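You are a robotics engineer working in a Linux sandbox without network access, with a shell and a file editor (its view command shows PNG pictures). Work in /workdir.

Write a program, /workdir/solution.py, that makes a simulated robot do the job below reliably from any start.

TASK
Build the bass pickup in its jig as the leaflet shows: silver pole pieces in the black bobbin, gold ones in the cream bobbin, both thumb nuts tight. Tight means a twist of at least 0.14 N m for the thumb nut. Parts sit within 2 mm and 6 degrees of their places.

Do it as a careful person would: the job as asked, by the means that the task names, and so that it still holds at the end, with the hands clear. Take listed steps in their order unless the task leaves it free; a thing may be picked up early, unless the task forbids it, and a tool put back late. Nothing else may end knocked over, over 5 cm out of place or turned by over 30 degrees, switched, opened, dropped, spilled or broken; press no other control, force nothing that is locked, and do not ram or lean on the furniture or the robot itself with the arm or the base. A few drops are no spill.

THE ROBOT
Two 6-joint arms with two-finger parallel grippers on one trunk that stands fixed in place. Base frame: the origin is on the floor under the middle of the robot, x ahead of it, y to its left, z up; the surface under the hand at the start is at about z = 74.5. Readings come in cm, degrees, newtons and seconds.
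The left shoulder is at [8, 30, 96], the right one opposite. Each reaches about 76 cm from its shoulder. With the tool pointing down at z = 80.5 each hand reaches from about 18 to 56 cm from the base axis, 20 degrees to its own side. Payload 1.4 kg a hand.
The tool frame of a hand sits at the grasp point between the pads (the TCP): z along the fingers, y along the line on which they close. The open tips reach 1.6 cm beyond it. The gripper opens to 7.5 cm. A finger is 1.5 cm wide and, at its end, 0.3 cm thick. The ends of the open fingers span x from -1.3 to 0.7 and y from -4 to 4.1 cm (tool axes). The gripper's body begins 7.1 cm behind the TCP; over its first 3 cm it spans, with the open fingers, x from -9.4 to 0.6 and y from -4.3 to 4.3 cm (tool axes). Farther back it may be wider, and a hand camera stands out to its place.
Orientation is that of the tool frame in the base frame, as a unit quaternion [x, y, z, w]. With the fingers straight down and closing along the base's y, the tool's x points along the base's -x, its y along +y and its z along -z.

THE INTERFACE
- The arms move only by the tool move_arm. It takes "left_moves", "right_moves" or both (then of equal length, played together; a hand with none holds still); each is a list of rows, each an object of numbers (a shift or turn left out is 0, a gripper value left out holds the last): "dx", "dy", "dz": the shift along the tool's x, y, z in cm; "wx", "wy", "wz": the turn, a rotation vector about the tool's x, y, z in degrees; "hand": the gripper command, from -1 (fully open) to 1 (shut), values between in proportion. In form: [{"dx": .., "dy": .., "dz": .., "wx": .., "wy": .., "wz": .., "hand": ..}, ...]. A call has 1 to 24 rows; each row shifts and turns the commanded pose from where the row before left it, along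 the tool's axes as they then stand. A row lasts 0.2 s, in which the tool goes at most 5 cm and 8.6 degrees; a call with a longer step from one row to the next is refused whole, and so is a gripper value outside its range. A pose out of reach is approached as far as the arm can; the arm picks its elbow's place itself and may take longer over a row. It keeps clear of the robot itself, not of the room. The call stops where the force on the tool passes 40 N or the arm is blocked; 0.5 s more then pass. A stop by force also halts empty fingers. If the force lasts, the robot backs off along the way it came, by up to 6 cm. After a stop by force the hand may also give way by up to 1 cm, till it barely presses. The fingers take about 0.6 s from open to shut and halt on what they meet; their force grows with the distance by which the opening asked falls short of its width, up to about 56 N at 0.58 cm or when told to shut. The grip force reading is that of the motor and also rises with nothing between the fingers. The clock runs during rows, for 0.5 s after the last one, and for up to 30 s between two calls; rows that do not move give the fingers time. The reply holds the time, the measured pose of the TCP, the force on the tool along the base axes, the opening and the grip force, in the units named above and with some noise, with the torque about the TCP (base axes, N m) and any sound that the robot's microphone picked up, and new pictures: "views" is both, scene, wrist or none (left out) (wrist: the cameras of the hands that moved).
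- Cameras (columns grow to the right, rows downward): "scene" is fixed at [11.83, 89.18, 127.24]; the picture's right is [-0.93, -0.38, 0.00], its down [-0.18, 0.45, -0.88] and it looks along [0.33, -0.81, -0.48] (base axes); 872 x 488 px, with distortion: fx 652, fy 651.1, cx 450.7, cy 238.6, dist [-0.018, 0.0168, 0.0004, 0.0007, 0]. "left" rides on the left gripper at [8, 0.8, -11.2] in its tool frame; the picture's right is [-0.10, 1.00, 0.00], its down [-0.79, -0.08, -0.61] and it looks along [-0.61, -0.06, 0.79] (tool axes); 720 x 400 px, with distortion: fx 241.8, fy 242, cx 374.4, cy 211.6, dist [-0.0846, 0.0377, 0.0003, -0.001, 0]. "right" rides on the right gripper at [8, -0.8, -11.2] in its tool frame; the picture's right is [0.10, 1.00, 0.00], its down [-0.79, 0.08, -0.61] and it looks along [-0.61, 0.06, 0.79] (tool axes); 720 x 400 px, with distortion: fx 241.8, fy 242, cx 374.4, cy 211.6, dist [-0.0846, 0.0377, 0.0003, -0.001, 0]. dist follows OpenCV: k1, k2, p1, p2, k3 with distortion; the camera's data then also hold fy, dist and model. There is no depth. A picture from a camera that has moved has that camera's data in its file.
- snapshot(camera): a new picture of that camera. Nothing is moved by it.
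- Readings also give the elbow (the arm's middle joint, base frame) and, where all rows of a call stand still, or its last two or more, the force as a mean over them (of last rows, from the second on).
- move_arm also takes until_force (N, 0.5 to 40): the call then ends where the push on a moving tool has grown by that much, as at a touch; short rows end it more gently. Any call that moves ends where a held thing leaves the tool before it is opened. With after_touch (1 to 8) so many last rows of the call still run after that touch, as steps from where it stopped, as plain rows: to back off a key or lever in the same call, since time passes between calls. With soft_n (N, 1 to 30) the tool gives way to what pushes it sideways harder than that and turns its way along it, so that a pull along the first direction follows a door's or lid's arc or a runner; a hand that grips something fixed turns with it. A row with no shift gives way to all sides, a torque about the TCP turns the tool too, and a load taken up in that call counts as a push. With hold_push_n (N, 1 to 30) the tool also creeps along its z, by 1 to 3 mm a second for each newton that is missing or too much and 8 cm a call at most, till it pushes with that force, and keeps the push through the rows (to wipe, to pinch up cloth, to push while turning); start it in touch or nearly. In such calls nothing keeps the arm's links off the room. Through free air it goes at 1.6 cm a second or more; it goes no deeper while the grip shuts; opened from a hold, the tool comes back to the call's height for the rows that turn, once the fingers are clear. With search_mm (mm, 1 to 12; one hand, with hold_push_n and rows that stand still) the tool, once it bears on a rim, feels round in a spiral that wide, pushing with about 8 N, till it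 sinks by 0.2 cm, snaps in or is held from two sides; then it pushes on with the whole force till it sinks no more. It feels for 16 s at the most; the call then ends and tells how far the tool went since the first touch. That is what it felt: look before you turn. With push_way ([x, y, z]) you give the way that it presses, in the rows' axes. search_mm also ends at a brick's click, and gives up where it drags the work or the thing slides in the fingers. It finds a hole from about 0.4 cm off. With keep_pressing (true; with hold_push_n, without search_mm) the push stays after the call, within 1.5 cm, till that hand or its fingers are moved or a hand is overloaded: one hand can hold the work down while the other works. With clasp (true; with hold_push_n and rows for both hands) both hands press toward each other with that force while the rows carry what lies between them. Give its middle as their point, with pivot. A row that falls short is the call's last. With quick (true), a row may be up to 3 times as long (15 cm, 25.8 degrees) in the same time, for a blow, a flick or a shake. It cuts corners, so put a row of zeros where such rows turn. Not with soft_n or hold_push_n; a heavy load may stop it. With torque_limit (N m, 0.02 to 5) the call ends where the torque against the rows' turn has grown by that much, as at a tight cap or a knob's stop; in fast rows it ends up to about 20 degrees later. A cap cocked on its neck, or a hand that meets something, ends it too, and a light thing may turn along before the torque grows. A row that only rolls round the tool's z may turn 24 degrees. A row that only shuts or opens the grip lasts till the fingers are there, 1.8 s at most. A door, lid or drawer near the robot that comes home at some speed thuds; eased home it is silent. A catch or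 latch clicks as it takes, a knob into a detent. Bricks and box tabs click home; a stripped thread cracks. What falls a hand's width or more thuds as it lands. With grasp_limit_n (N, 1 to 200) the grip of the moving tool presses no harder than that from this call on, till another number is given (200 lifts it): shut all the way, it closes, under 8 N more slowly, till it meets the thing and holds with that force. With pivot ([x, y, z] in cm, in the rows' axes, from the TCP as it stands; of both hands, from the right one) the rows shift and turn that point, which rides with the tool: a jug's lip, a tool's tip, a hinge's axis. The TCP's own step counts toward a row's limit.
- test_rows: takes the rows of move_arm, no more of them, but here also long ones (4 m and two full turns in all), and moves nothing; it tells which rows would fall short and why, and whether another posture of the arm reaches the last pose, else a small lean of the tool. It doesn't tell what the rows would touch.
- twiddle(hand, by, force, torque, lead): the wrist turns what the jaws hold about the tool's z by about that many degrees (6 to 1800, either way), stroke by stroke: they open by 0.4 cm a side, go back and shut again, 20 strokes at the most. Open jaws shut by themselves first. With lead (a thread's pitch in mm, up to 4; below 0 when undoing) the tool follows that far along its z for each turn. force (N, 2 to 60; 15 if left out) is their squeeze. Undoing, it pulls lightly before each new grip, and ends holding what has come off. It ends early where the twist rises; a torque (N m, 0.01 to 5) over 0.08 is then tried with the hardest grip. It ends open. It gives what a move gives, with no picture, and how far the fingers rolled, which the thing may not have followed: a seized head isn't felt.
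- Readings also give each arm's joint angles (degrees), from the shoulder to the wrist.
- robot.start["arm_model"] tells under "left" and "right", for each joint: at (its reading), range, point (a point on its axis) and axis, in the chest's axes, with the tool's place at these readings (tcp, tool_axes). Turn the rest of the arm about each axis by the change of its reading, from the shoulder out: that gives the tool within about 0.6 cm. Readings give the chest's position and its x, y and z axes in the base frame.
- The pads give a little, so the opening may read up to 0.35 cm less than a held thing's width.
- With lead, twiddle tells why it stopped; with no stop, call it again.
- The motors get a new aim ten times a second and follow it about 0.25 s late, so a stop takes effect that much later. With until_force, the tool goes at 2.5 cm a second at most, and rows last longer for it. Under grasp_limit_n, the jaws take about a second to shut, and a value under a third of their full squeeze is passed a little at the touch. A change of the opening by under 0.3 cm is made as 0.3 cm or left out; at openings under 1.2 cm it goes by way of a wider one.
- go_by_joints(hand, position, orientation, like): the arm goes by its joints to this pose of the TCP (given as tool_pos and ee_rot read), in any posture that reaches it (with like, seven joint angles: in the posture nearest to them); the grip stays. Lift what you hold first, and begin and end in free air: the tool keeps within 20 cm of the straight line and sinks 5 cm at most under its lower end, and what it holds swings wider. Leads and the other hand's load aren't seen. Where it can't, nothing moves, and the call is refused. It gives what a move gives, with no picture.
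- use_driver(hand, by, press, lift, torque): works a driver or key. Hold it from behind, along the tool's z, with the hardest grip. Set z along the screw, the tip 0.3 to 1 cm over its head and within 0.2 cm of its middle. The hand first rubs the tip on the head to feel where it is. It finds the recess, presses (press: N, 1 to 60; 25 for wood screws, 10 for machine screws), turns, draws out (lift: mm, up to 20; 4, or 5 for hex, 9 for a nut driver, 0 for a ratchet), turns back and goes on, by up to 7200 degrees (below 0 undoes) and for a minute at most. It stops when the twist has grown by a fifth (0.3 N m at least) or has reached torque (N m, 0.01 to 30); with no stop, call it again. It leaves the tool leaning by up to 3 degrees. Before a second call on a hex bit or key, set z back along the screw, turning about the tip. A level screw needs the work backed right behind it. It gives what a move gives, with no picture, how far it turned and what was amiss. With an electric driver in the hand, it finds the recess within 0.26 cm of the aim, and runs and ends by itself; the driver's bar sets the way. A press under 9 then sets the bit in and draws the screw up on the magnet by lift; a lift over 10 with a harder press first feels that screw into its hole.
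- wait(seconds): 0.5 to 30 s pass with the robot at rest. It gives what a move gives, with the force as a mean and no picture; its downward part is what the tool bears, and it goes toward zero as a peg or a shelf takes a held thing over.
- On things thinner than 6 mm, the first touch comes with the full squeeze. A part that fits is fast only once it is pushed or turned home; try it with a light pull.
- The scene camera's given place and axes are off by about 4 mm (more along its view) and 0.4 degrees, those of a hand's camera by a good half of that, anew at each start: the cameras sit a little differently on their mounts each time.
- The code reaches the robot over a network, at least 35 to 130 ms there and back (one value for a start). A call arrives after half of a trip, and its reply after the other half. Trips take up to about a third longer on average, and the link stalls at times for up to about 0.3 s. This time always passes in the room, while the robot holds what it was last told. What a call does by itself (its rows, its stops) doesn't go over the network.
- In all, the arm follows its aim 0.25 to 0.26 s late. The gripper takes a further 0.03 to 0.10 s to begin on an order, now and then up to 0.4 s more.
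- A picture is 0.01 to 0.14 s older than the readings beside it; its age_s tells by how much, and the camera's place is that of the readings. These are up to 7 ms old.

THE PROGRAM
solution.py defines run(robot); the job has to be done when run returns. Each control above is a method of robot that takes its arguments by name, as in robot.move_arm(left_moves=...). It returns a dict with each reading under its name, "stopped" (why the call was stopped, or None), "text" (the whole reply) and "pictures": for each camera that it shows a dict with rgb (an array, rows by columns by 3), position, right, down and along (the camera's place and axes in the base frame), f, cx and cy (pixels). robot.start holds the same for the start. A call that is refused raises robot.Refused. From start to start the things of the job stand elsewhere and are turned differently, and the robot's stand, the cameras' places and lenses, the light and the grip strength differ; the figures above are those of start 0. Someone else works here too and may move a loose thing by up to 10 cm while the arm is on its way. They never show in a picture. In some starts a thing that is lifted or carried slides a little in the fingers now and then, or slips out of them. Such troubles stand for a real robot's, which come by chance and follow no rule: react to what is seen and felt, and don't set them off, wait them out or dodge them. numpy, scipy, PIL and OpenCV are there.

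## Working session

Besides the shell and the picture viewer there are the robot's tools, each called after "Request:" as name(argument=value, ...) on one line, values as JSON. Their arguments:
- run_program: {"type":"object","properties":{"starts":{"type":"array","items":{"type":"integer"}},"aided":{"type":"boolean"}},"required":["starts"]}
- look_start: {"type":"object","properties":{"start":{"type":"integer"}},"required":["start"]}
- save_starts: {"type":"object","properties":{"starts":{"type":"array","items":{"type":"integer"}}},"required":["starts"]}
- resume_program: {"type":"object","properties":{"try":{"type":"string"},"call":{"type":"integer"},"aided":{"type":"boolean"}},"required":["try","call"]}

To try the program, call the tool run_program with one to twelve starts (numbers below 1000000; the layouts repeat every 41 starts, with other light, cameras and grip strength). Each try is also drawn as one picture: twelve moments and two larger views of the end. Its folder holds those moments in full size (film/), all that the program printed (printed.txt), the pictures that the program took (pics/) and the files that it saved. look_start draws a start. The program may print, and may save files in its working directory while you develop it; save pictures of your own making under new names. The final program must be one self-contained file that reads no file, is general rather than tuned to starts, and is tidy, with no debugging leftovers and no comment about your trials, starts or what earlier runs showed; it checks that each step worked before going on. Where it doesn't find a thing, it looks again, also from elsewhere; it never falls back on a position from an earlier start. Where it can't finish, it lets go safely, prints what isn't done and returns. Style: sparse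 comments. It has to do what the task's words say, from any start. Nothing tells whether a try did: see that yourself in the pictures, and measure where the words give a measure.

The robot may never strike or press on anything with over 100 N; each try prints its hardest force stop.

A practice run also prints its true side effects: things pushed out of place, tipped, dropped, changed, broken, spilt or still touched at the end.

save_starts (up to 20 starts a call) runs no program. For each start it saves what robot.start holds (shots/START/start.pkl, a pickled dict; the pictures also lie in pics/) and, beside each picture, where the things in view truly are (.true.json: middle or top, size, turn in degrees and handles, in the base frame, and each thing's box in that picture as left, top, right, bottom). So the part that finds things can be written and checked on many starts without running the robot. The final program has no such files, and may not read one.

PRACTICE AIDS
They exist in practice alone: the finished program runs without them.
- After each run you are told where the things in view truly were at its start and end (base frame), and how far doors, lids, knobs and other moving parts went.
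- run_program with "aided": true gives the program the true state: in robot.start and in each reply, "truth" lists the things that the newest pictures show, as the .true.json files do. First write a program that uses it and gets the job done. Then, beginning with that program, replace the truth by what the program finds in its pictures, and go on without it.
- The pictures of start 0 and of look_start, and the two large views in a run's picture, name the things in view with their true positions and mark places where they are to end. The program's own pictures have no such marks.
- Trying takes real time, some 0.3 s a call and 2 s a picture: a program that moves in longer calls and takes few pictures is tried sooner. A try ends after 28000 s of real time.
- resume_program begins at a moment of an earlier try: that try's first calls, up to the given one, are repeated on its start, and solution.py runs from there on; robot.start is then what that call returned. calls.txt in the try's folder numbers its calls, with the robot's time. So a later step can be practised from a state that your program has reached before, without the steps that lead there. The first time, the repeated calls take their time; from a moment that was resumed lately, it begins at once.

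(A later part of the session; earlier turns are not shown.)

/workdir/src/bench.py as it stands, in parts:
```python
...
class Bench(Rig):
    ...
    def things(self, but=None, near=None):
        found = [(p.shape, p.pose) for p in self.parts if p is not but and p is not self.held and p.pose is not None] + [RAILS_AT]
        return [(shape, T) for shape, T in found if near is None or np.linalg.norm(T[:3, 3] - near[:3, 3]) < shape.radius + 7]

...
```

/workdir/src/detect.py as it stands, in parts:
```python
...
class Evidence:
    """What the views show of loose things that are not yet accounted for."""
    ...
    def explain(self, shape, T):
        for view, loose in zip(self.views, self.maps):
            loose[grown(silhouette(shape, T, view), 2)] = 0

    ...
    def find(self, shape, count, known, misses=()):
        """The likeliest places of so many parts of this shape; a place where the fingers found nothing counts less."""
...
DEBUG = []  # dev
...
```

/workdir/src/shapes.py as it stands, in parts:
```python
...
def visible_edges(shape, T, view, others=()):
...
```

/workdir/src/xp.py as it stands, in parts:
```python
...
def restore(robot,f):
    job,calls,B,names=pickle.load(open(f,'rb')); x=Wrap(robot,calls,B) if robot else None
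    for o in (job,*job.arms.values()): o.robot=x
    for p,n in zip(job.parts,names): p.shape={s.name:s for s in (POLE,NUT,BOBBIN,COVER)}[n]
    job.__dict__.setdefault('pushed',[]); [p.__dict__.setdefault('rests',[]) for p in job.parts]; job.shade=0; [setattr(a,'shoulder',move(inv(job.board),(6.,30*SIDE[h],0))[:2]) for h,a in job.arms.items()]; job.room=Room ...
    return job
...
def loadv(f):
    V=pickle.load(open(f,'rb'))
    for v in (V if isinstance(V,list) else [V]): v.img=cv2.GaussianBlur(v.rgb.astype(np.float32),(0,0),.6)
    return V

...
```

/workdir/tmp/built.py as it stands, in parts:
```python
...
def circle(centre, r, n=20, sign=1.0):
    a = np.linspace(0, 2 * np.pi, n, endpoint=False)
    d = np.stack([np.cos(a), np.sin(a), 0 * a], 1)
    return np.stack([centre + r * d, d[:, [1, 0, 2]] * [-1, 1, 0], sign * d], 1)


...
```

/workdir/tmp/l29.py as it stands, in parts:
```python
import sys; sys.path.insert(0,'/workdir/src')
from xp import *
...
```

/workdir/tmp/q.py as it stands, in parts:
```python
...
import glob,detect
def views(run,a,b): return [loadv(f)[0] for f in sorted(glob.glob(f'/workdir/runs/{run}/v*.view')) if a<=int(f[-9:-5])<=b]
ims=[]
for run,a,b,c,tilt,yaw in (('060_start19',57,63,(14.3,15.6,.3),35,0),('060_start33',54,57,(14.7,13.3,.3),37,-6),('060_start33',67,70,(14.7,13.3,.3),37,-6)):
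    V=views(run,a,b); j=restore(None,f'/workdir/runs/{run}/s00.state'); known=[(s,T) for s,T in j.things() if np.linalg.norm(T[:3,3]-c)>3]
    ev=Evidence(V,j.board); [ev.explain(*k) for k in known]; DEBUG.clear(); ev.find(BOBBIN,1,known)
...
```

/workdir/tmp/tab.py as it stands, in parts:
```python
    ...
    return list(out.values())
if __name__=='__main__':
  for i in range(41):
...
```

```bash
cd /workdir; for s in 300 302 303 323; do echo "=== $s"; awk 'NR>13' runs/074_start$s/log.txt | grep -v "^  off\|^  lower\|^  closed" | cut -c1-165; done
```

```text
=== 300
found pole [-6.28 34.04  0.22] [ 0. -0.  1.] 0.65 TRUE[ 0.08 -0.04 -0.02] t0 y-86 #51
found cover [  3.78 -17.41   1.  ] [-0.01  0.    1.  ] 0.00 TRUE[ 0.02  0.01 -0.  ] t0 y-4 #55
route cover [  3.78 -17.41   1.  ] right cost 5.0 direct inf start 2.9 to [  2.45 -41.28   4.91] [-0.57 -0.68 -0.45] G [-41. -41. -83.] [ 0.   -2.45  1.39]
  refit cover share 0.54 [ 0.11  0.29  0.2  -0.01  0.03  0.  ] [239] TRUE[ 0.03 -0.02 -0.  ] t0 y-4 #57
  refit cover share 0.43 [-0.1   0.    0.31  0.01 -0.02  0.01] [53] TRUE[ 0.02  0.   -0.01] t0 y-4 #59
  refit cover share 0.39 [-0.   -0.19 -0.38 -0.01 -0.06  0.02] [65] TRUE[-0.07  0.06  0.07] t0 y-4 #61
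  in hand [-0.6   0.03  2.68] [-0.79  0.01 -0.61]
carry cost [1.92]
!! stopped stopped in row 23 (right hand): the held thing left the tool; the commanded pose is now the measured one 64
leg trouble stopped in row 23 (right hand): the held thing left the tool; the commanded pose is now the measured one
found cover [  2.88 -28.97   0.98] [-0.   -0.02 -1.  ] 0.00 TRUE[ 0.02 -0.03  0.02] t180 y-85 #73
route cover [  2.88 -28.97   0.98] left cost inf direct inf start inf to [  2.45 -41.28   4.91] [ 0.   -0.89 -0.45] G [ 29.  29. -86.] [0.   0.73 1.53]
rough cover [  2.88 -28.97   0.98] left 14.0 [-64.68 115.    20.   -87.    35.51 -62.07] 5.35 [0.   0.73 1.53]
!! stopped stopped in row 3 (left hand): the arm was blocked (forearm on the robot's body); the commanded pose is now the measured one 78
leg trouble stopped in row 3 (left hand): the arm was blocked (forearm on the robot's body); the commanded pose is now the measured one
route cover [  2.88 -28.97   0.98] left cost inf direct inf start inf to [  2.45 -41.28   4.91] [ 0.   -0.89 -0.45] G [ 29.  29. -86.] [0.   0.73 1.53]
rough cover [  2.88 -28.97   0.98] left 14.0 [-64.83 115.    20.   -87.    35.33 -62.06] 5.35 [0.   0.73 1.53]
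  short [-0.34 14.59 -2.79  1.81 -0.17 -0.2 ] [-64.45  99.48  22.79 -88.81  35.49 -61.8 ]
leg trouble the arm fell short
route cover [  2.88 -28.97   0.98] left cost inf direct inf start inf to [  2.45 -41.28   4.91] [ 0.   -0.89 -0.45] G [ 29.  29. -86.] [0.   0.73 1.53]
rough cover [  2.88 -28.97   0.98] left 14.0 [-64.81 115.    20.   -87.    35.36 -62.06] 5.35 [0.   0.73 1.53]
  short [-0.42 14.62 -0.98  0.11  0.07 -0.2 ] [-64.34  99.47  20.98 -87.11  35.29 -61.8 ]
leg trouble the arm fell short
route cover [  2.88 -28.97   0.98] left cost inf direct inf start inf to [  2.45 -41.28   4.91] [ 0.   -0.89 -0.45] G [ 29.  29. -86.] [0.   0.73 1.53]
rough cover [  2.88 -28.97   0.98] left 14.0 [-64.82 115.    20.   -87.    35.38 -62.06] 5.35 [0.   0.73 1.53]
  short [-0.42 14.55 -1.5   0.23  0.04 -0.2 ] [-64.36  99.52  21.5  -87.23  35.32 -61.81]
leg trouble the arm fell short
>>> now cover [  2.88 -28.97   0.98] [-0.   -0.02 -1.  ] TRUE[ 0.02 -0.03  0.02] t180 y-85 #85
route cover [  2.88 -28.97   0.98] right cost 6.8 direct 6.9 start 6.0 to [  2.45 -41.28   5.7 ] [0.57 0.68 0.45] G [ 96.  96. -47.] [-0.    3.95 -1.29]
  refit cover share 0.36 [-0.06 -0.1  -0.93  0.11 -0.07  0.  ] [144] TRUE[-0.1   0.04  0.02] t180 y-85 #91
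  refit cover share 0.57 [ 0.04  0.28 -0.58 -0.1  -0.03  0.04] [73] TRUE[ 0.01  0.07 -0.02] t180 y-85 #93
  refit cover share 0.53 [-0.02 -0.02  0.32 -0.06 -0.03  0.01] [87] TRUE[ 0.06  0.1  -0.03] t180 y-85 #95
  in hand [-1.4  -0.01  3.77] [ 0.79 -0.    0.61]
carry cost [0.84]
!! stopped stopped in row 5 (right hand): the held thing left the tool; the commanded pose is now the measured one 97
leg trouble stopped in row 5 (right hand): the held thing left the tool; the commanded pose is now the measured one
found cover [  0.02 -31.     1.12] [-0.01  0.32 -0.95] 0.00 TRUE[-0.02 -0.   -0.02] t159 y-86 #105
route cover [  0.02 -31.     1.12] right cost 5.6 direct 6.5 start 4.3 to [  2.45 -41.28   5.7 ] [0.57 0.68 0.45] G [ 96.  96. -47.] [-0.    2.45 -1.29]
  refit cover share 0.36 [-0.11 -0.3  -0.27 -0.02 -0.08 -0.01] [99] TRUE[-0.    0.08 -0.01] t159 y-86 #107
  refit cover share 0.38 [ 0.69  0.16  0.24 -0.09  0.01  0.02] [42] TRUE[ 0.09  0.07 -0.03] t159 y-86 #109
  refit cover share 0.41 [ 0.03 -0.06  0.46 -0.02 -0.09 -0.01] [35] TRUE[ 0.11  0.06 -0.02] t159 y-85 #111
  in hand [-0.53  0.07  2.7 ] [0.8  0.01 0.6 ]
carry cost [1.09]
  held cover shares [0.48 0.49 0.49] [-1.13  0.07  0.21 -0.02  0.05 -0.01] 376 TRUE[-0.04  0.14 -0.16] t63 y-41 #116
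  held cover shares [0.47 0.47 0.48] [-0.3  -0.04 -0.01 -0.01  0.02  0.  ] 356 TRUE[-0.12  0.2  -0.13] t64 y-38 #118
found cover [ -1.17 -42.25   0.09] [0.   0.01 1.  ] 0.00 TRUE[-0.03  0.05  0.01] t0 y-67 #126
>>> now cover [ -1.17 -42.25   0.09] [0.   0.01 1.  ] TRUE[-0.03  0.05  0.01] t0 y-67 #126
found nut [ -2.96 -22.48   0.97] [-0.26 -0.96  0.12] 0.00 TRUE[ 0.06 -0.12  0.03] t80 y-66 #130
route nut [ -2.96 -22.48   0.97] left cost inf direct inf start inf to [  2.45 -19.28   1.5 ] [ 0.  0. -1.] G [  0. 175.   0.] [ 0.09  0.   -0.35]
rough nut [ -2.96 -22.48   0.97] right 0.1 [  -5.14   49.92   82.28   60.32    3.72 -101.2 ] 2.15 [-1.33  0.    0.98]
  refit nut share 0.34 [-0.01  0.   -1.38  0.02 -0.01 -0.  ] [162] TRUE[ 0.04 -0.11  0.03] t80 y-66 #132
  refit nut share 0.31 [-0.06  0.02 -0.22  0.03 -0.02  0.  ] [146] TRUE[ 0.01 -0.1   0.03] t80 y-66 #134
  refit nut share 0.33 [-0.06  0.02  0.37  0.04  0.   -0.  ] [140] TRUE[-0.08 -0.05 -0.  ] t80 y-44 #136
  in hand [0.78 0.04 1.26] [-0.98  0.01 -0.18]
found nut [  2.19 -23.2    0.97] [0.42 0.9  0.15] 0.00 TRUE[ 0.01 -0.    0.03] t80 y-74 #148
route nut [  2.19 -23.2    0.97] left cost inf direct inf start inf to [  2.45 -19.28   1.5 ] [ 0.  0. -1.] G [  0. 175.   0.] [ 0.09  0.   -0.35]
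rough nut [  2.19 -23.2    0.97] right 0.0 [10.14 54.96 71.29 50.67 -6.05 54.54] 2.15 [-1.33  0.    0.98]
  refit nut share 0.34 [ 0.01 -0.   -0.37 -0.01  0.02 -0.  ] [375] TRUE[ 0.03 -0.02  0.03] t80 y-74 #150
  refit nut share 0.35 [ 0.02 -0.01  1.22  0.03 -0.   -0.  ] [275] TRUE[-0.   -0.01  0.04] t80 y-74 #152
  refit nut share 0.33 [ 0.03 -0.01  1.01 -0.01 -0.05  0.  ] [292] TRUE[-0.05  0.02  0.04] t80 y-78 #154
  in hand [ 0.77 -0.01  1.32] [-0.98  0.02 -0.19]
found nut [  2.33 -23.34   0.97] [0.23 0.96 0.18] 0.00 TRUE[-0.03  0.04  0.03] t80 y-64 #166
route nut [  2.33 -23.34   0.97] left cost inf direct inf start inf to [  2.45 -19.28   1.5 ] [ 0.  0. -1.] G [  0. 175.   0.] [ 0.09  0.   -0.35]
rough nut [  2.33 -23.34   0.97] right 0.0 [ -4.91  52.31  79.97  48.1    8.96 -98.54] 2.15 [0.75 0.   1.3 ]
  refit nut share 0.42 [ 0.02 -0.   -0.81 -0.01 -0.03 -0.  ] [163] TRUE[-0.02  0.06  0.03] t80 y-64 #168
  refit nut share 0.47 [ 0.05 -0.01  0.63  0.02 -0.01  0.  ] [144] TRUE[-0.04  0.07  0.03] t80 y-64 #170
  refit nut share 0.44 [-0.02  0.    0.33  0.05 -0.01  0.  ] [160] TRUE[-0.03  0.1   0.03] t80 y-65 #172
  in hand [-1.16  0.05  0.72] [ 1.   -0.01 -0.  ]
found nut [  2.33 -23.4    0.97] [0.26 0.95 0.17] 0.00 TRUE[-0.03 -0.    0.03] t80 y-65 #184
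route nut [  2.33 -23.4    0.97] left cost inf direct inf start inf to [  2.45 -19.28   1.5 ] [ 0.  0. -1.] G [  0. 175.   0.] [ 0.09  0.   -0.35]
rough nut [  2.33 -23.4    0.97] right 0.0 [  -4.9    51.87   80.78   47.4     8.8  -100.  ] 2.15 [0.75 0.   1.3 ]
  refit nut share 0.44 [ 0.04 -0.01 -0.23  0.02 -0.03 -0.  ] [160] TRUE[-0.05  0.03  0.03] t80 y-65 #186
  refit nut share 0.43 [ 0.02 -0.01  0.86  0.01 -0.01  0.  ] [149] TRUE[-0.06  0.04  0.03] t80 y-65 #188
  refit nut share 0.42 [-0.   -0.    0.2   0.05 -0.01  0.  ] [158] TRUE[0.   0.04 0.03] t80 y-66 #190
  in hand [-1.08  0.05  0.57] [ 1. -0. -0.]
found nut [  1.54 -23.2    0.97] [0.13 0.98 0.17] 0.00 TRUE[-0.04  0.    0.03] t80 y89 #202
route nut [  1.54 -23.2    0.97] left cost inf direct inf start inf to [  2.45 -19.28   1.5 ] [ 0.  0. -1.] G [  0. 175.   0.] [ 0.09  0.   -0.35]
rough nut [  1.54 -23.2    0.97] right 0.0 [ 9.27 54.48 71.44 55.77 -1.14 73.72] 2.15 [-1.33  0.    0.98]
  refit nut share 0.34 [-0.01  0.   -0.52 -0.03  0.02 -0.  ] [226] TRUE[-0.01 -0.01  0.03] t80 y89 #204
  refit nut share 0.29 [-0.04  0.01 -0.45  0.02 -0.02 -0.  ] [203] TRUE[-0.03  0.01  0.04] t80 y89 #206
  refit nut share 0.27 [ 0.   -0.    1.17 -0.12  0.01 -0.  ] [236] TRUE[ 0.05 -0.03  0.04] t80 y85 #208
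  in hand [0.68 0.12 1.36] [-0.98  0.02 -0.18]
found nut [  3.15 -23.22   0.98] [-0.11  0.98  0.19] 0.00 TRUE[-0.05  0.02  0.02] t80 y-70 #220
>>> now nut [  3.15 -23.22   0.98] [-0.11  0.98  0.19] TRUE[-0.05  0.02  0.02] t80 y-70 #220
=== 302
found cover [-14.15 -26.12   2.7 ] [1. 0. 0.] 0.00 TRUE[23.05 17.02 -1.7 ] t0 y19 #48
found cover [ 8.91 -9.09  0.99] [ 0. -0.  1.] 0.00 TRUE[-0.01 -0.01  0.01] t0 y19 #53
route cover [ 8.91 -9.09  0.99] left cost inf direct inf start inf to [-28.24  -4.08   4.91] [ 0.   -0.89 -0.45] G [ 29.  29. -86.] [0.   0.73 1.53]
rough cover [ 8.91 -9.09  0.99] right 1.4 [18.66 63.4  61.94  5.99  0.63 -1.45] 4.7 [-1.89  0.    2.22]
  refit cover share 0.60 [-0.22 -0.02 -0.07  0.01 -0.01  0.  ] [124] TRUE[-0.02  0.    0.  ] t0 y19 #55
  refit cover share 0.63 [-0.02  0.08 -0.01  0.02 -0.05  0.  ] [119] TRUE[-0.05  0.05  0.  ] t0 y19 #57
  refit cover share 0.55 [-0.14  0.13 -0.25 -0.   -0.04  0.01] [116] TRUE[-0.04  0.08 -0.  ] t0 y19 #59
  refit cover share 0.56 [-0.01  0.07  0.19  0.    0.02 -0.  ] [115] TRUE[-0.04  0.06  0.  ] t0 y19 #61
  refit cover share 0.57 [ 0.    0.07  0.1  -0.    0.02 -0.  ] [96] TRUE[-0.04  0.05  0.  ] t0 y19 #63
  refit cover share 0.61 [0.02 0.03 0.11 0.   0.06 0.  ] [39] TRUE[-0.04 -0.02 -0.  ] t0 y19 #66
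  in hand [0.24 0.03 2.74] [-0.73 -0.   -0.68]
  short [-0.04  0.05 -1.03  0.48  0.    0.01] [18.61 60.02 60.15 12.84  0.4  -1.4 ]
found cover [-22.76 -45.99   0.15] [0.01 0.01 1.  ] 0.00 TRUE[ 0.06  0.09 -0.05] t0 y19 #80
route cover [-22.76 -45.99   0.15] right cost 6.4 direct inf start 4.3 to [-22.46 -46.11   4.91] [ 0.    0.89 -0.45] G [-41. -41. -83.] [ 0.   -2.45  1.39]
  refit cover share 0.10 [ 0.06  0.03  0.88  0.03 -0.08  0.  ] [0] TRUE[-7.77  3.17 -0.05] t0 y19 #82
leg trouble the cover is not where it was
found cover [-30.52 -42.91   0.16] [ 0.01 -0.    1.  ] 0.00 TRUE[ 0.02  0.01 -0.06] t0 y19 #88
found cover [-30.54 -42.94   0.11] [0.01 0.01 1.  ] 0.00 TRUE[ 0.04  0.04 -0.01] t0 y19 #92
route cover [-30.54 -42.94   0.11] right cost 8.1 direct inf start 6.0 to [-22.46 -46.11   4.91] [ 0.    0.89 -0.45] G [-41. -41. -83.] [ 0.   -2.45  1.39]
  refit cover share 0.54 [ 0.17 -0.07 -0.29  0.14  0.06 -0.07] [0] TRUE[-0.11 -0.02  0.06] t0 y19 #94
  refit cover share 0.71 [ 0.01 -0.25  0.21  0.09 -0.04 -0.06] [0] TRUE[-0.2   0.02  0.12] t0 y19 #96
  refit cover share 0.78 [-0.02 -0.09 -0.17  0.02 -0.07 -0.01] [0] TRUE[-0.21  0.09  0.14] t0 y19 #98
  refit cover share 0.42 [ 0.03 -0.74  3.02  0.33  0.02  0.04] [0] TRUE[-0.14  0.17  0.2 ] t0 y19 #100
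  in hand [-0.31 -0.18  2.87] [-0.79 -0.   -0.61]
carry cost [2.23]
  held cover shares [0.39 0.4  0.63] [ 2.39  0.07  1.53  0.05  0.18 -0.02] 0 TRUE[-0.17  0.06  0.01] t116 y6 #104
  held cover shares [0.62 0.62 0.63] [ 0.12 -0.05  0.05  0.    0.   -0.  ] 0 TRUE[-0.12  0.09  0.02] t116 y0 #106
found cover [-21.9  -43.82   0.17] [ 0.01 -0.01 -1.  ] 0.00 TRUE[-0.    0.02 -0.07] t180 y-12 #116
>>> now cover [-21.9  -43.82   0.17] [ 0.01 -0.01 -1.  ] TRUE[-0.    0.02 -0.07] t180 y-12 #116
route cover [-21.9  -43.82   0.17] right cost 6.0 direct 6.0 start 4.8 to [-22.46 -46.11   5.7 ] [ 0.   -0.89  0.45] G [-96.  96.  47.] [ 0.   -2.45 -1.29]
  refit cover share 0.42 [ 0.25  0.11 -0.14  0.18 -0.03 -0.  ] [0] TRUE[-0.18  0.06 -0.06] t180 y-12 #118
  refit cover share 0.58 [-0.08  0.16 -0.01  0.01 -0.   -0.03] [0] TRUE[-0.2   0.06 -0.03] t180 y-12 #120
  refit cover share 0.56 [ 0.05  0.    0.41 -0.18 -0.03  0.02] [0] TRUE[-0.11  0.09 -0.05] t180 y-12 #122
  in hand [-0.55  0.04  2.71] [0.79 0.   0.61]
carry cost [1.15]
  held cover shares [0.52 0.53 0.52] [ 0.01  0.45 -0.24  0.05  0.01  0.03] 0 TRUE[-0.08 -0.01  0.06] t63 y0 #126
  held cover shares [0.5  0.52 0.51] [ 0.02 -0.09 -0.05  0.01 -0.    0.  ] 0 TRUE[-0.14  0.02  0.04] t64 y0 #128
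found cover [-22.32 -44.19   0.1 ] [0. 0. 1.] 0.00 TRUE[0.02 0.09 0.  ] t0 y-1 #136
>>> now cover [-22.32 -44.19   0.1 ] [0. 0. 1.] TRUE[0.02 0.09 0.  ] t0 y-1 #136
found nut [-12.61  -2.9    1.06] [0.98 0.22 0.  ] 0.00 TRUE[ 0.01 -0.    0.04] t90 y13 #140
route nut [-12.61  -2.9    1.06] left cost inf direct inf start inf to [-20.23  -2.12   0.6 ] [ 0.  0. -1.] G [  0. 175.   0.] [ 0.09  0.   -0.35]
rough nut [-12.61  -2.9    1.06] right 1.3 [  21.11   54.24   78.65   43.03   20.05 -100.66] 3.0 [-0.8   1.35 -0.  ]
  refit nut share 0.54 [-0.    0.01  0.32  0.01  0.02  0.  ] [346] TRUE[-0.   -0.02  0.04] t90 y13 #142
  refit nut share 0.50 [ 0.   -0.01 -0.49  0.    0.    0.  ] [169] TRUE[-0.01 -0.02  0.04] t90 y13 #144
  refit nut share 0.52 [ 0.   -0.01 -0.5  -0.02 -0.01  0.  ] [167] TRUE[ 0.01 -0.01  0.04] t90 y13 #146
  refit nut share 0.46 [-0.    0.    0.13  0.02  0.01  0.  ] [162] TRUE[-0.01 -0.02  0.04] t89 y10 #148
  in hand [0.86 0.02 1.17] [-0.01  1.    0.  ]
found nut [-22.69 -10.12   0.07] [0.96 0.2  0.17] 0.00 TRUE[ 0.09 -0.08  0.03] t80 y-28 #160
route nut [-22.69 -10.12   0.07] left cost inf direct inf start inf to [-22.28 -10.11   0.6 ] [ 0.  0. -1.] G [  0. 175.   0.] [ 0.09  0.   -0.35]
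rough nut [-22.69 -10.12   0.07] right 0.0 [ 29.55  53.17  78.43  57.31   3.33 -18.88] 2.15 [-1.29  0.    1.16]
  refit nut share 0.44 [ 0.   -0.   -0.15  0.01 -0.02 -0.  ] [352] TRUE[ 0.08 -0.06  0.03] t80 y-28 #162
  refit nut share 0.42 [ 0.02 -0.07 -1.06 -0.02 -0.01 -0.  ] [275] TRUE[ 0.1  -0.05  0.03] t80 y-28 #164
  refit nut share 0.43 [ 0.01 -0.06  0.13 -0.02  0.06 -0.  ] [246] TRUE[0.03 0.   0.03] t80 y-29 #166
  in hand [0.62 0.07 1.41] [-0.94  0.   -0.35]
found nut [-22.3  -10.     0.07] [0.97 0.2  0.13] 0.00 TRUE[ 0.1  -0.    0.03] t80 y-28 #178
route nut [-22.3  -10.     0.07] left cost inf direct inf start inf to [-22.28 -10.11   0.6 ] [ 0.  0. -1.] G [  0. 175.   0.] [ 0.09  0.   -0.35]
rough nut [-22.3  -10.     0.07] right 0.0 [ 30.13  57.62  71.07  63.66   1.55 -20.39] 2.15 [-1.29  0.    1.16]
  refit nut share 0.47 [ 0.01 -0.04 -0.04  0.02 -0.03 -0.  ] [368] TRUE[0.08 0.03 0.03] t80 y-28 #180
  refit nut share 0.39 [ 0.02 -0.09 -0.95 -0.01 -0.01 -0.  ] [205] TRUE[0.09 0.04 0.04] t80 y-28 #182
  refit nut share 0.41 [ 0.02 -0.09  1.43 -0.02  0.05 -0.  ] [202] TRUE[ 0.12 -0.06  0.04] t80 y-34 #184
  in hand [0.53 0.05 1.51] [-0.94  0.02 -0.35]
found nut [-22.37 -10.42   0.07] [0.61 0.78 0.18] 0.00 TRUE[0.07 0.02 0.03] t80 y12 #196
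route nut [-22.37 -10.42   0.07] left cost inf direct inf start inf to [-22.28 -10.11   0.6 ] [ 0.  0. -1.] G [  0. 175.   0.] [ 0.09  0.   -0.35]
rough nut [-22.37 -10.42   0.07] right 0.0 [36.33 53.11 78.21 57.23 -2.43 13.94] 2.15 [-1.29  0.    1.16]
  refit nut share 0.42 [ 0.04 -0.03 -0.04  0.    0.    0.  ] [234] TRUE[0.07 0.02 0.03] t80 y12 #198
  refit nut share 0.43 [ 0.03 -0.02  0.14 -0.02  0.03  0.  ] [165] TRUE[ 0.09 -0.02  0.03] t80 y12 #200
  refit nut share 0.41 [ 0.06 -0.05 -0.14 -0.   -0.01  0.  ] [173] TRUE[0.1  0.01 0.03] t80 y8 #202
  in hand [ 0.61 -0.    1.49] [-0.94 -0.   -0.35]
found nut [-22.18 -10.18   0.07] [0.61 0.77 0.17] 0.00 TRUE[-0.02  0.08  0.03] t80 y12 #214
route nut [-22.18 -10.18   0.07] left cost inf direct inf start inf to [-22.28 -10.11   0.6 ] [ 0.  0. -1.] G [  0. 175.   0.] [ 0.09  0.   -0.35]
rough nut [-22.18 -10.18   0.07] right 0.0 [36.38 54.04 76.54 58.31 -2.39 13.48] 2.15 [-1.29  0.    1.16]
  refit nut share 0.44 [-0.    0.   -0.04 -0.01  0.    0.  ] [237] TRUE[-0.01  0.08  0.03] t80 y12 #216
  refit nut share 0.43 [ 0.05 -0.04  0.96 -0.04  0.03 -0.  ] [165] TRUE[0.03 0.05 0.03] t80 y12 #218
  refit nut share 0.41 [ 0.03 -0.02  0.25  0.01  0.01  0.  ] [159] TRUE[0.02 0.04 0.03] t80 y12 #220
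  refit nut share 0.26 [ 0.01 -0.   -1.46 -0.09 -0.05 -0.  ] [180] TRUE[0.21 0.24 0.03] t80 y16 #222
  in hand [0.8  0.05 1.73] [-0.94 -0.03 -0.34]
found nut [-22.07  -9.86   0.07] [0.61 0.77 0.18] 0.00 TRUE[-0.03  0.06  0.03] t80 y11 #234
>>> now nut [-22.07  -9.86   0.07] [0.61 0.77 0.18] TRUE[-0.03  0.06  0.03] t80 y11 #234
=== 303
found cover [  7.51 -19.99   1.01] [-0.  0.  1.] 0.00 TRUE[-0.01 -0.01 -0.01] t0 y-5 #50
route cover [  7.51 -19.99   1.01] left cost inf direct inf start inf to [-14.23 -45.7    4.91] [ 0.   -0.89 -0.45] G [ 29.  29. -86.] [0.   0.73 1.53]
rough cover [  7.51 -19.99   1.01] right 0.1 [ 12.54  54.33  70.97  23.73  -9.07 -12.63] 4.7 [-1.66  0.    2.36]
  refit cover share 0.51 [ 0.02  0.18 -0.06 -0.02 -0.04 -0.  ] [132] TRUE[ 0.01  0.03 -0.  ] t0 y-5 #52
  refit cover share 0.52 [ 0.08  0.11  0.12 -0.    0.01  0.  ] [77] TRUE[ 0.01  0.02 -0.01] t0 y-5 #54
  refit cover share 0.52 [ 0.04  0.17  0.05  0.   -0.   -0.  ] [73] TRUE[ 0.01  0.02 -0.01] t0 y-5 #56
  refit cover share 0.49 [-0.03  0.01 -0.03  0.06  0.02  0.01] [66] TRUE[ 0.05  0.   -0.01] t0 y-5 #59
  in hand [-0.37  0.02  2.88] [-0.5   0.   -0.87]
found cover [-14.33 -45.63   0.07] [-0.01  0.    1.  ] 0.00 TRUE[0.03 0.03 0.03] t0 y-5 #71
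route cover [-14.33 -45.63   0.07] right cost 8.5 direct inf start 3.0 to [-27.91   2.39   4.91] [ 0.3  -0.84 -0.45] G [ 29.  29. -86.] [0.   3.73 1.53]
  refit cover share 0.61 [-0.23  0.14  0.14 -0.05 -0.04 -0.01] [0] TRUE[0.08 0.07 0.04] t0 y-5 #74
  refit cover share 0.61 [ 0.04  0.11 -0.06  0.02 -0.05 -0.  ] [0] TRUE[0.06 0.12 0.04] t0 y-5 #76
  refit cover share 0.60 [ 0.06  0.12  0.11  0.05 -0.01 -0.  ] [0] TRUE[0.01 0.13 0.04] t0 y-5 #78
  in hand [2.03 0.02 3.45] [ 0.61  0.01 -0.79]
carry cost [5.61]
  held cover shares [0.45 0.44 0.45] [-0.01  0.19 -0.07 -0.02  0.   -0.  ] 32 TRUE[-0.01 -0.19 -0.06] t117 y21 #83
  held cover shares [0.47 0.47 0.47] [-0.01  0.08  0.01 -0.01  0.    0.  ] 6 TRUE[ 0.08 -0.01  0.15] t117 y20 #85
found cover [-26.83   0.14   0.04] [ 0.02  0.   -1.  ] 0.00 TRUE[0.03 0.06 0.06] t180 y16 #93
>>> now cover [-26.83   0.14   0.04] [ 0.02  0.   -1.  ] TRUE[0.03 0.06 0.06] t180 y16 #93
route cover [-26.83   0.14   0.04] right cost 5.2 direct 6.1 start 3.9 to [-14.23 -45.7    5.7 ] [0.77 0.45 0.45] G [-96.  96.  47.] [ 0.   -2.45 -1.29]
  refit cover share 0.40 [-0.07  0.28  0.14  0.1  -0.04 -0.02] [119] TRUE[-0.06  0.1   0.09] t180 y16 #95
  refit cover share 0.38 [-0.24  0.02  0.23 -0.02  0.06 -0.04] [43] TRUE[-0.04  0.03  0.12] t180 y16 #97
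  refit cover share 0.35 [-0.1  -0.32 -1.3   0.17  0.15  0.02] [46] TRUE[ 0.09 -0.02  0.21] t180 y17 #99
  in hand [-0.34  0.17  2.89] [0.8  0.01 0.6 ]
carry cost [1.1]
  held cover shares [0.51 0.45 0.51] [-1.62 -0.35 -0.77 -0.03 -0.09 -0.01] 274 TRUE[ 0.03  0.15 -0.01] t64 y-63 #104
  held cover shares [0.51 0.51 0.51] [-0.2   0.   -0.07  0.   -0.01  0.  ] 260 TRUE[ 0.01  0.19 -0.04] t64 y-61 #106
found cover [-18.41 -47.66   0.09] [ 0. -0.  1.] 0.00 TRUE[0.01 0.06 0.01] t0 y-67 #115
>>> now cover [-18.41 -47.66   0.09] [ 0. -0.  1.] TRUE[0.01 0.06 0.01] t0 y-67 #115
found nut [ -2.43 -28.49   1.07] [-1.    0.07  0.  ] 0.00 TRUE[-0.07 -0.01  0.03] t90 y-5 #119
route nut [ -2.43 -28.49   1.07] left cost inf direct inf start inf to [-20.01 -13.66   0.6 ] [ 0.  0. -1.] G [  0. 175.   0.] [ 0.09  0.   -0.35]
rough nut [ -2.43 -28.49   1.07] right 0.4 [ 2.41 49.49 79.56 39.54 -1.55 -3.41] 2.15 [1.33 0.   0.98]
  refit nut share 0.39 [ 0.    0.   -0.44  0.03 -0.01 -0.  ] [344] TRUE[-0.1   0.    0.03] t90 y-5 #121
  refit nut share 0.36 [ 0.    0.05  0.16 -0.02  0.01 -0.  ] [262] TRUE[-0.08 -0.01  0.03] t90 y-5 #123
  refit nut share 0.38 [ 0.    0.   -0.36  0.04 -0.    0.  ] [262] TRUE[-0.12 -0.01  0.03] t90 y-5 #125
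  refit nut share 0.38 [ 0.01  0.07 -0.6   0.01  0.   -0.  ] [247] TRUE[-0.13 -0.04  0.03] t90 y-4 #127
  in hand [-0.82  0.    1.43] [ 0.98  0.01 -0.17]
found nut [-20.28 -35.6    0.07] [-0.99  0.09  0.09] 0.00 TRUE[-0.02  0.    0.13] t90 y-4 #139
route nut [-20.28 -35.6    0.07] left cost inf direct inf start inf to [-20.04 -17.66   0.6 ] [ 0.  0. -1.] G [  0. 175.   0.] [ 0.09  0.   -0.35]
rough nut [-20.28 -35.6    0.07] right 0.0 [ -9.9   32.68 117.76  33.68  -1.22   7.51] 2.15 [0.75 0.   1.3 ]
  refit nut share 0.38 [-0.   -0.08  1.8   0.01 -0.04 -0.  ] [270] TRUE[-0.04  0.04  0.13] t90 y-4 #141
  refit nut share 0.37 [-0.01 -0.16 -1.23 -0.   -0.04 -0.  ] [153] TRUE[-0.03  0.08  0.13] t90 y-4 #143
  refit nut share 0.36 [-0.   -0.08 -0.17 -0.05  0.03 -0.  ] [144] TRUE[0.11 0.01 0.13] t90 y-4 #145
  in hand [-1.36  0.03  0.64] [1.   0.   0.01]
found nut [-20.2  -35.56   0.16] [-1.    0.08  0.  ] 0.00 TRUE[ 0.   -0.04  0.04] t90 y-4 #157
route nut [-20.2  -35.56   0.16] left cost inf direct inf start inf to [-20.04 -17.66   0.6 ] [ 0.  0. -1.] G [  0. 175.   0.] [ 0.09  0.   -0.35]
rough nut [-20.2  -35.56   0.16] right 0.0 [ -9.96  28.71 123.36  26.93  -0.84   7.96] 2.15 [0.75 0.   1.3 ]
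  refit nut share 0.43 [-0.   -0.    0.69  0.01 -0.07 -0.  ] [284] TRUE[-0.01  0.04  0.05] t90 y-4 #159
  refit nut share 0.45 [ 0.    0.03 -0.23  0.04 -0.01 -0.  ] [168] TRUE[-0.05  0.04  0.05] t90 y-4 #161
  refit nut share 0.45 [ 0.    0.04  0.56 -0.02  0.01 -0.  ] [168] TRUE[-0.03  0.09  0.05] t90 y-4 #163
  in hand [-1.37  0.01  0.68] [ 1.   -0.01 -0.  ]
found nut [-20.24 -35.68   0.07] [-0.99  0.05  0.09] 0.00 TRUE[0.04 0.08 0.13] t90 y-4 #175
route nut [-20.24 -35.68   0.07] left cost inf direct inf start inf to [-20.04 -17.66   0.6 ] [ 0.  0. -1.] G [  0. 175.   0.] [ 0.09  0.   -0.35]
rough nut [-20.24 -35.68   0.07] right 0.1 [-10.23  33.13 115.35  36.08  -0.21   9.93] 2.15 [1.35 0.   0.8 ]
  refit nut share 0.41 [-0.01 -0.08 -0.59  0.02  0.07 -0.  ] [300] TRUE[0.02 0.01 0.13] t90 y-4 #177
  refit nut share 0.38 [-0.01 -0.11  0.26 -0.05 -0.04 -0.  ] [194] TRUE[0.07 0.04 0.13] t90 y-4 #179
  refit nut share 0.36 [-0.01 -0.08  0.11  0.01  0.02 -0.  ] [204] TRUE[0.05 0.   0.13] t90 y-5 #181
  in hand [-0.84  0.02  1.4 ] [ 1. -0.  0.]
found nut [-19.9  -35.75   0.06] [-0.98  0.09  0.17] 0.00 TRUE[ 0.   -0.05  0.04] t80 y-45 #193
route nut [-19.9  -35.75   0.06] left cost inf direct inf start inf to [-20.04 -17.66   0.6 ] [ 0.  0. -1.] G [  0. 175.   0.] [ 0.09  0.   -0.35]
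rough nut [-19.9  -35.75   0.06] right 0.0 [ -9.87  37.2  111.06  40.58  -1.59   7.28] 2.15 [0.75 0.   1.3 ]
  refit nut share 0.42 [-0.   -0.02  0.05  0.   -0.04 -0.  ] [247] TRUE[ 0.   -0.02  0.04] t80 y-45 #195
  refit nut share 0.42 [ 0.01  0.06 -0.01  0.01 -0.02 -0.  ] [139] TRUE[-0.01  0.    0.04] t80 y-45 #197
  refit nut share 0.38 [ 0.01  0.03  1.32  0.02  0.02 -0.  ] [126] TRUE[-0.03  0.    0.04] t80 y-45 #199
  in hand [-1.47  0.03  0.55] [ 1.   -0.02  0.  ]
found nut [-20.09 -35.6    0.06] [-0.98  0.09  0.17] 0.00 TRUE[-0.01  0.    0.04] t80 y-45 #211
>>> now nut [-20.09 -35.6    0.06] [-0.98  0.09  0.17] TRUE[-0.01  0.    0.04] t80 y-45 #211
=== 323
found cover [ 11.2  -15.07   1.  ] [-0.  0.  1.] 0.00 TRUE[-0.02 -0.06 -0.  ] t0 y-33 #48
route cover [ 11.2  -15.07   1.  ] right cost 5.9 direct inf start 3.8 to [-27.99  11.17   4.91] [-0.88 -0.15 -0.45] G [-41. -41. -83.] [ 0.   -2.45  1.39]
  refit cover share 0.65 [ 0.06  0.08 -0.11 -0.01 -0.06 -0.  ] [194] TRUE[-0.01  0.   -0.  ] t0 y-33 #50
  refit cover share 0.66 [ 0.02 -0.01  0.04  0.03 -0.03 -0.  ] [69] TRUE[-0.05  0.03  0.  ] t0 y-33 #52
  refit cover share 0.67 [ 0.    0.05 -0.    0.    0.03  0.  ] [66] TRUE[-0.05  0.    0.  ] t0 y-33 #54
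  refit cover share 0.65 [-0.24 -0.12  0.62  0.1  -0.07  0.03] [74] TRUE[-0.    0.07  0.07] t0 y-32 #56
  in hand [-0.23  0.01  2.78] [-0.8  0.  -0.6]
carry cost [2.06]
  held cover shares [0.69 0.68 0.69] [ 0.02  0.02 -0.09 -0.01  0.   -0.01] 691 TRUE[ 0.09 -0.01  0.01] t117 y-81 #60
  held cover shares [0.65 0.66 0.65] [-0.02  0.   -0.03 -0.    0.    0.  ] 667 TRUE[0.08 0.   0.  ] t116 y-81 #62
found cover [-29.12  11.15   0.07] [-0.01 -0.   -1.  ] 0.00 TRUE[-0.08 -0.05  0.03] t180 y-83 #70
>>> now cover [-29.12  11.15   0.07] [-0.01 -0.   -1.  ] TRUE[-0.08 -0.05  0.03] t180 y-83 #70
route cover [-29.12  11.15   0.07] right cost 5.0 direct inf start 3.8 to [-27.99  11.17   5.7 ] [0.88 0.15 0.45] G [-96.  96.  47.] [ 0.   -2.45 -1.29]
  refit cover share 0.33 [-0.05 -0.51  0.08 -0.21 -0.04 -0.03] [299] TRUE[ 0.13 -0.01  0.06] t180 y-83 #72
  refit cover share 0.48 [-0.04 -0.41 -0.12 -0.01  0.02  0.01] [55] TRUE[ 0.14 -0.03  0.05] t180 y-83 #74
  refit cover share 0.42 [ 0.02 -0.26  0.93  0.1  -0.11  0.01] [27] TRUE[0.11 0.01 0.04] t180 y-81 #76
  in hand [-0.8   0.05  2.6 ] [0.79 0.01 0.62]
carry cost [1.32]
  held cover shares [0.7  0.2  0.73] [-0.16  3.16 -0.04  0.15  0.01  0.08] 715 TRUE[0.09 0.06 0.04] t61 y-79 #80
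  held cover shares [0.67 0.67 0.57] [-0.03 -0.01 -0.11  0.    0.01 -0.01] 632 TRUE[ 0.11  0.01 -0.04] t64 y-81 #82
  short [ 0.04  0.13 -1.79  1.18 -0.27  0.12] [ 33.75  53.18  56.8   63.51  -1.22 -29.1 ]
found cover [-29.96  10.9    0.04] [ 0. -0.  1.] 0.00 TRUE[-0.02 -0.01  0.06] t0 y-80 #91
>>> now cover [-29.96  10.9    0.04] [ 0. -0.  1.] TRUE[-0.02 -0.01  0.06] t0 y-80 #91
found nut [ -4.91 -37.03   0.06] [ 0.73 -0.66  0.17] 0.00 TRUE[-0.04 -0.03  0.04] t80 y-82 #96
route nut [ -4.91 -37.03   0.06] left cost inf direct inf start inf to [  1.55 -15.87   1.5 ] [ 0.  0. -1.] G [  0. 175.   0.] [ 0.09  0.   -0.35]
rough nut [ -4.91 -37.03   0.06] right 0.0 [-66.34  57.    82.23  67.03  10.77 -19.26] 2.15 [-1.1   0.    1.47]
  refit nut share 0.40 [ 0.04  0.05 -0.08 -0.01  0.    0.  ] [167] TRUE[-0.03 -0.03  0.04] t80 y-82 #98
  refit nut share 0.44 [ 0.    0.   -0.06  0.02  0.    0.  ] [107] TRUE[-0.05 -0.03  0.04] t80 y-82 #100
  refit nut share 0.46 [ 0.03  0.04  0.8   0.    0.05 -0.  ] [104] TRUE[ 0.01 -0.01  0.04] t80 y-83 #102
  in hand [0.26 0.03 1.69] [-0.76  0.01 -0.65]
found nut [  2.82 -17.27   0.94] [-0.03 -0.99  0.15] 0.00 TRUE[-0.06 -0.05  0.06] t80 y47 #114
route nut [  2.82 -17.27   0.94] left cost inf direct inf start inf to [  1.55 -15.87   1.5 ] [ 0.  0. -1.] G [  0. 175.   0.] [ 0.09  0.   -0.35]
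rough nut [  2.82 -17.27   0.94] right 0.0 [-20.08  40.19  98.87  37.4    0.99  62.98] 2.15 [0.73 0.   1.48]
  refit nut share 0.54 [ 0.02 -0.   -0.29  0.01  0.04  0.  ] [189] TRUE[-0.08 -0.1   0.06] t80 y47 #116
  refit nut share 0.48 [-0.13  0.   -0.92  0.01  0.02  0.  ] [169] TRUE[-0.08 -0.12  0.06] t80 y47 #118
  refit nut share 0.47 [-0.11  0.01  0.17  0.02  0.01  0.  ] [166] TRUE[-0.1  -0.13  0.06] t80 y47 #120
  refit nut share 0.42 [-0.06  0.    0.11 -0.01  0.01  0.  ] [164] TRUE[-0.08 -0.14  0.05] t80 y47 #122
  refit nut share 0.47 [-0.05  0.   -0.02 -0.    0.01  0.  ] [178] TRUE[-0.06 -0.08  0.05] t81 y50 #124
  in hand [-1.39  0.    0.96] [ 0.98  0.   -0.17]
found nut [  2.79 -17.45   0.96] [-0.06 -0.98  0.17] 0.00 TRUE[-0.03 -0.01  0.04] t80 y46 #136
route nut [  2.79 -17.45   0.96] left cost inf direct inf start inf to [  1.55 -15.87   1.5 ] [ 0.  0. -1.] G [  0. 175.   0.] [ 0.09  0.   -0.35]
rough nut [  2.79 -17.45   0.96] right 0.0 [-16.48  46.45  90.33  46.45  -8.24  56.93] 2.15 [0.75 0.   1.3 ]
  refit nut share 0.41 [-0.04  0.   -0.16  0.05  0.03 -0.  ] [182] TRUE[-0.08 -0.04  0.04] t80 y46 #138
  refit nut share 0.48 [-0.05  0.   -0.46  0.    0.02  0.  ] [181] TRUE[-0.09 -0.06  0.03] t80 y46 #140
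  refit nut share 0.53 [-0.05  0.   -0.57  0.02  0.    0.  ] [195] TRUE[-0.11 -0.07  0.03] t80 y49 #142
  in hand [-1.32 -0.02  0.58] [ 1.    0.01 -0.  ]
found nut [  2.89 -17.33   0.96] [-0.07 -0.98  0.17] 0.00 TRUE[0.01 0.   0.04] t80 y46 #154
route nut [  2.89 -17.33   0.96] left cost inf direct inf start inf to [  1.55 -15.87   1.5 ] [ 0.  0. -1.] G [  0. 175.   0.] [ 0.09  0.   -0.35]
rough nut [  2.89 -17.33   0.96] right 0.0 [-44.43  38.91 114.21  21.76  30.77 -95.83] 2.15 [-1.1   0.    1.47]
  refit nut share 0.39 [-0.    0.    1.02 -0.02 -0.01 -0.  ] [246] TRUE[0.02 0.01 0.04] t80 y46 #156
  refit nut share 0.38 [ 0.01  0.    0.57 -0.03  0.01  0.  ] [209] TRUE[0.05 0.   0.04] t80 y46 #158
  refit nut share 0.39 [ 0.05 -0.   -0.21  0.01  0.01  0.  ] [212] TRUE[ 0.04 -0.    0.04] t80 y46 #160
  refit nut share 0.34 [ 0.02 -0.   -0.06 -0.    0.    0.  ] [203] TRUE[ 0.05 -0.01  0.04] t80 y46 #162
  refit nut share 0.44 [-0.03  0.    0.38 -0.05  0.01  0.  ] [227] TRUE[ 0.07 -0.01  0.04] t80 y49 #164
  in hand [ 0.35 -0.05  1.86] [-0.76  0.01 -0.65]
found nut [  2.96 -17.3    0.96] [-0.04 -0.98  0.17] 0.00 TRUE[-0.06 -0.03  0.04] t80 y47 #176
route nut [  2.96 -17.3    0.96] left cost inf direct inf start inf to [  1.55 -15.87   1.5 ] [ 0.  0. -1.] G [  0. 175.   0.] [ 0.09  0.   -0.35]
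rough nut [  2.96 -17.3    0.96] right 0.0 [-44.28  39.42 112.92  23.17  30.41 -94.6 ] 2.15 [-1.1   0.    1.47]
  refit nut share 0.37 [ 0.04  0.    1.05 -0.03  0.   -0.  ] [229] TRUE[-0.02 -0.03  0.04] t80 y47 #178
  refit nut share 0.34 [ 0.03 -0.    0.23 -0.02 -0.   -0.  ] [198] TRUE[-0.   -0.03  0.04] t80 y47 #180
  refit nut share 0.44 [ 0.02 -0.   -0.61 -0.04  0.01  0.  ] [226] TRUE[-0.02 -0.04  0.04] t80 y48 #182
  in hand [ 0.35 -0.04  1.8 ] [-0.76 -0.01 -0.65]
found nut [  2.87 -17.31   0.96] [-0.04 -0.98  0.18] 0.00 TRUE[ 0.03 -0.01  0.04] t80 y47 #194
>>> now nut [  2.87 -17.31   0.96] [-0.04 -0.98  0.18] TRUE[ 0.03 -0.01  0.04] t80 y47 #194
```

```bash
cd /workdir/tmp; cat > fp.py <<'E'
import sys,glob; sys.path.insert(0,'/workdir/src')
from xp import *
import detect
def views(run,a,b): return [loadv(f)[0] for f in sorted(glob.glob(f'/workdir/runs/{run}/v*.view')) if a<=int(f[-9:-5])<=b]
if __name__=='__main__':
  for run,a,b in (('074_start302',3,48),('074_start302',49,53),('074_start300',69,73),('074_start300',101,105),('074_start300',122,126),('074_start303',89,93),('074_start323',66,70),('074_start323',87,91)):
    j=restore(None,f'/workdir/runs/{run}/s00.state'); V=views(run,a,b); e=Evidence(V,j.board); DEBUG.clear(); e.find(COVER,1,[RAILS_AT])
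    print(run,len(V),*['\n   %.2f %s up %.2f'%(q,T[:3,3],T[2,2]) for _,q,T,_,_ in DEBUG[:5]])
E
python fp.py
```

```text
074_start302 21 
   0.74 [ 8.89 -9.07  1.  ] up 1.00 
   0.47 [ 8.89 -9.07  1.08] up -1.00 
   0.34 [ 7.27 -9.62  2.91] up -0.01 
   0.33 [-13.01  35.93   0.51] up -1.00 
   0.31 [-13.93  35.17   0.67] up 0.98
074_start302 2 
   0.81 [ 8.91 -9.09  0.99] up 1.00 
   0.55 [ 8.91 -9.09  1.08] up -1.00 
   0.35 [ 1.51 -7.97  3.38] up -1.00 
   0.33 [ 7.12 -9.74  2.96] up -0.00
074_start300 2 
   0.58 [-0.5  11.06  2.94] up 0.99 
   0.57 [  2.88 -28.97   0.98] up -1.00 
   0.52 [  2.9  -28.98   0.89] up 1.00 
   0.31 [  1.87 -29.14   2.68] up -0.00
074_start300 2 
   0.59 [  0.02 -31.     1.12] up -0.94 
   0.50 [ -0.02 -30.98   1.03] up 0.94 
   0.39 [  0.38 -31.05   0.96] up 1.00 
   0.35 [  0.01 -30.85   1.45] up -1.00
074_start300 2 
   0.97 [ -1.17 -42.25   0.09] up 1.00 
   0.61 [ -1.17 -42.25   0.19] up -1.00 
   0.38 [ -1.83 -40.72   1.79] up -0.00
074_start303 2 
   0.72 [-26.83   0.14   0.04] up -1.00 
   0.55 [  0.43 -30.42   1.  ] up 1.00 
   0.54 [-26.83   0.13  -0.03] up 1.00 
   0.45 [ -2.32 -27.69   1.88] up -1.00 
   0.44 [ -4.97 -26.25   1.8 ] up 1.00
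074_start323 2 
   0.75 [-29.12  11.15   0.07] up -1.00 
   0.52 [-29.13  11.14   0.04] up 1.00 
   0.40 [-28.66  11.54   1.8 ] up -0.00 
   0.34 [-28.52  11.5    1.8 ] up -0.01
074_start323 2 
   0.87 [-29.96  10.9    0.04] up 1.00 
   0.54 [-29.96  10.9    0.13] up -1.00 
   0.31 [13.9  10.37  0.99] up 1.00
```

```bash
cd /workdir/tmp; head -15 ../runs/074_start302/log.txt | grep cover | cut -c1-120; python - <<'E'
from fp import *
run='074_start302'
j=restore(None,f'/workdir/runs/{run}/s00.state'); V=views(run,44,48); print(len(V)); j.parts[0].pose=None
e=Evidence(V,j.board); [e.explain(*t) for t in j.things()]; DEBUG.clear(); e.find(COVER,1,j.things())
print(run,len(V),*['\n   %.2f %s up %.2f %s'%(q,T[:3,3],T[2,2],c) for _,q,T,c,_ in DEBUG[:6]])
ims=[]
for v in V[-2:]:
    im=v.rgb[...,::-1].copy()
    for _,q,T,c,_ in DEBUG[:2]:
        for a in visible_edges(COVER,T,v)[1]: cv2.circle(im,tuple(np.int32(a)),1,(255,0,255),-1)
    ims.append(im)
cv2.imwrite('m.png',np.hstack(ims))
E
```

```text
found cover [ 8.91 -9.08  0.98] [-0.  0.  1.] 0.00 TRUE[-0.01 -0.02  0.02] t0 y19 #43
found cover [-14.15 -26.12   2.7 ] [1. 0. 0.] 0.00 TRUE[23.05 17.02 -1.7 ] t0 y19 #48
found cover [ 8.91 -9.09  0.99] [ 0. -0.  1.] 0.00 TRUE[-0.01 -0.01  0.01] t0 y19 #53
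2
074_start302 2 
   0.74 [-14.15 -26.12   2.7 ] up 0.00 False 
   0.70 [ 8.88 -9.08  1.02] up 1.00 False 
   0.44 [ 8.89 -9.07  1.1 ] up -1.00 False 
   0.32 [ 7.28 -9.68  2.95] up -0.01 False
```

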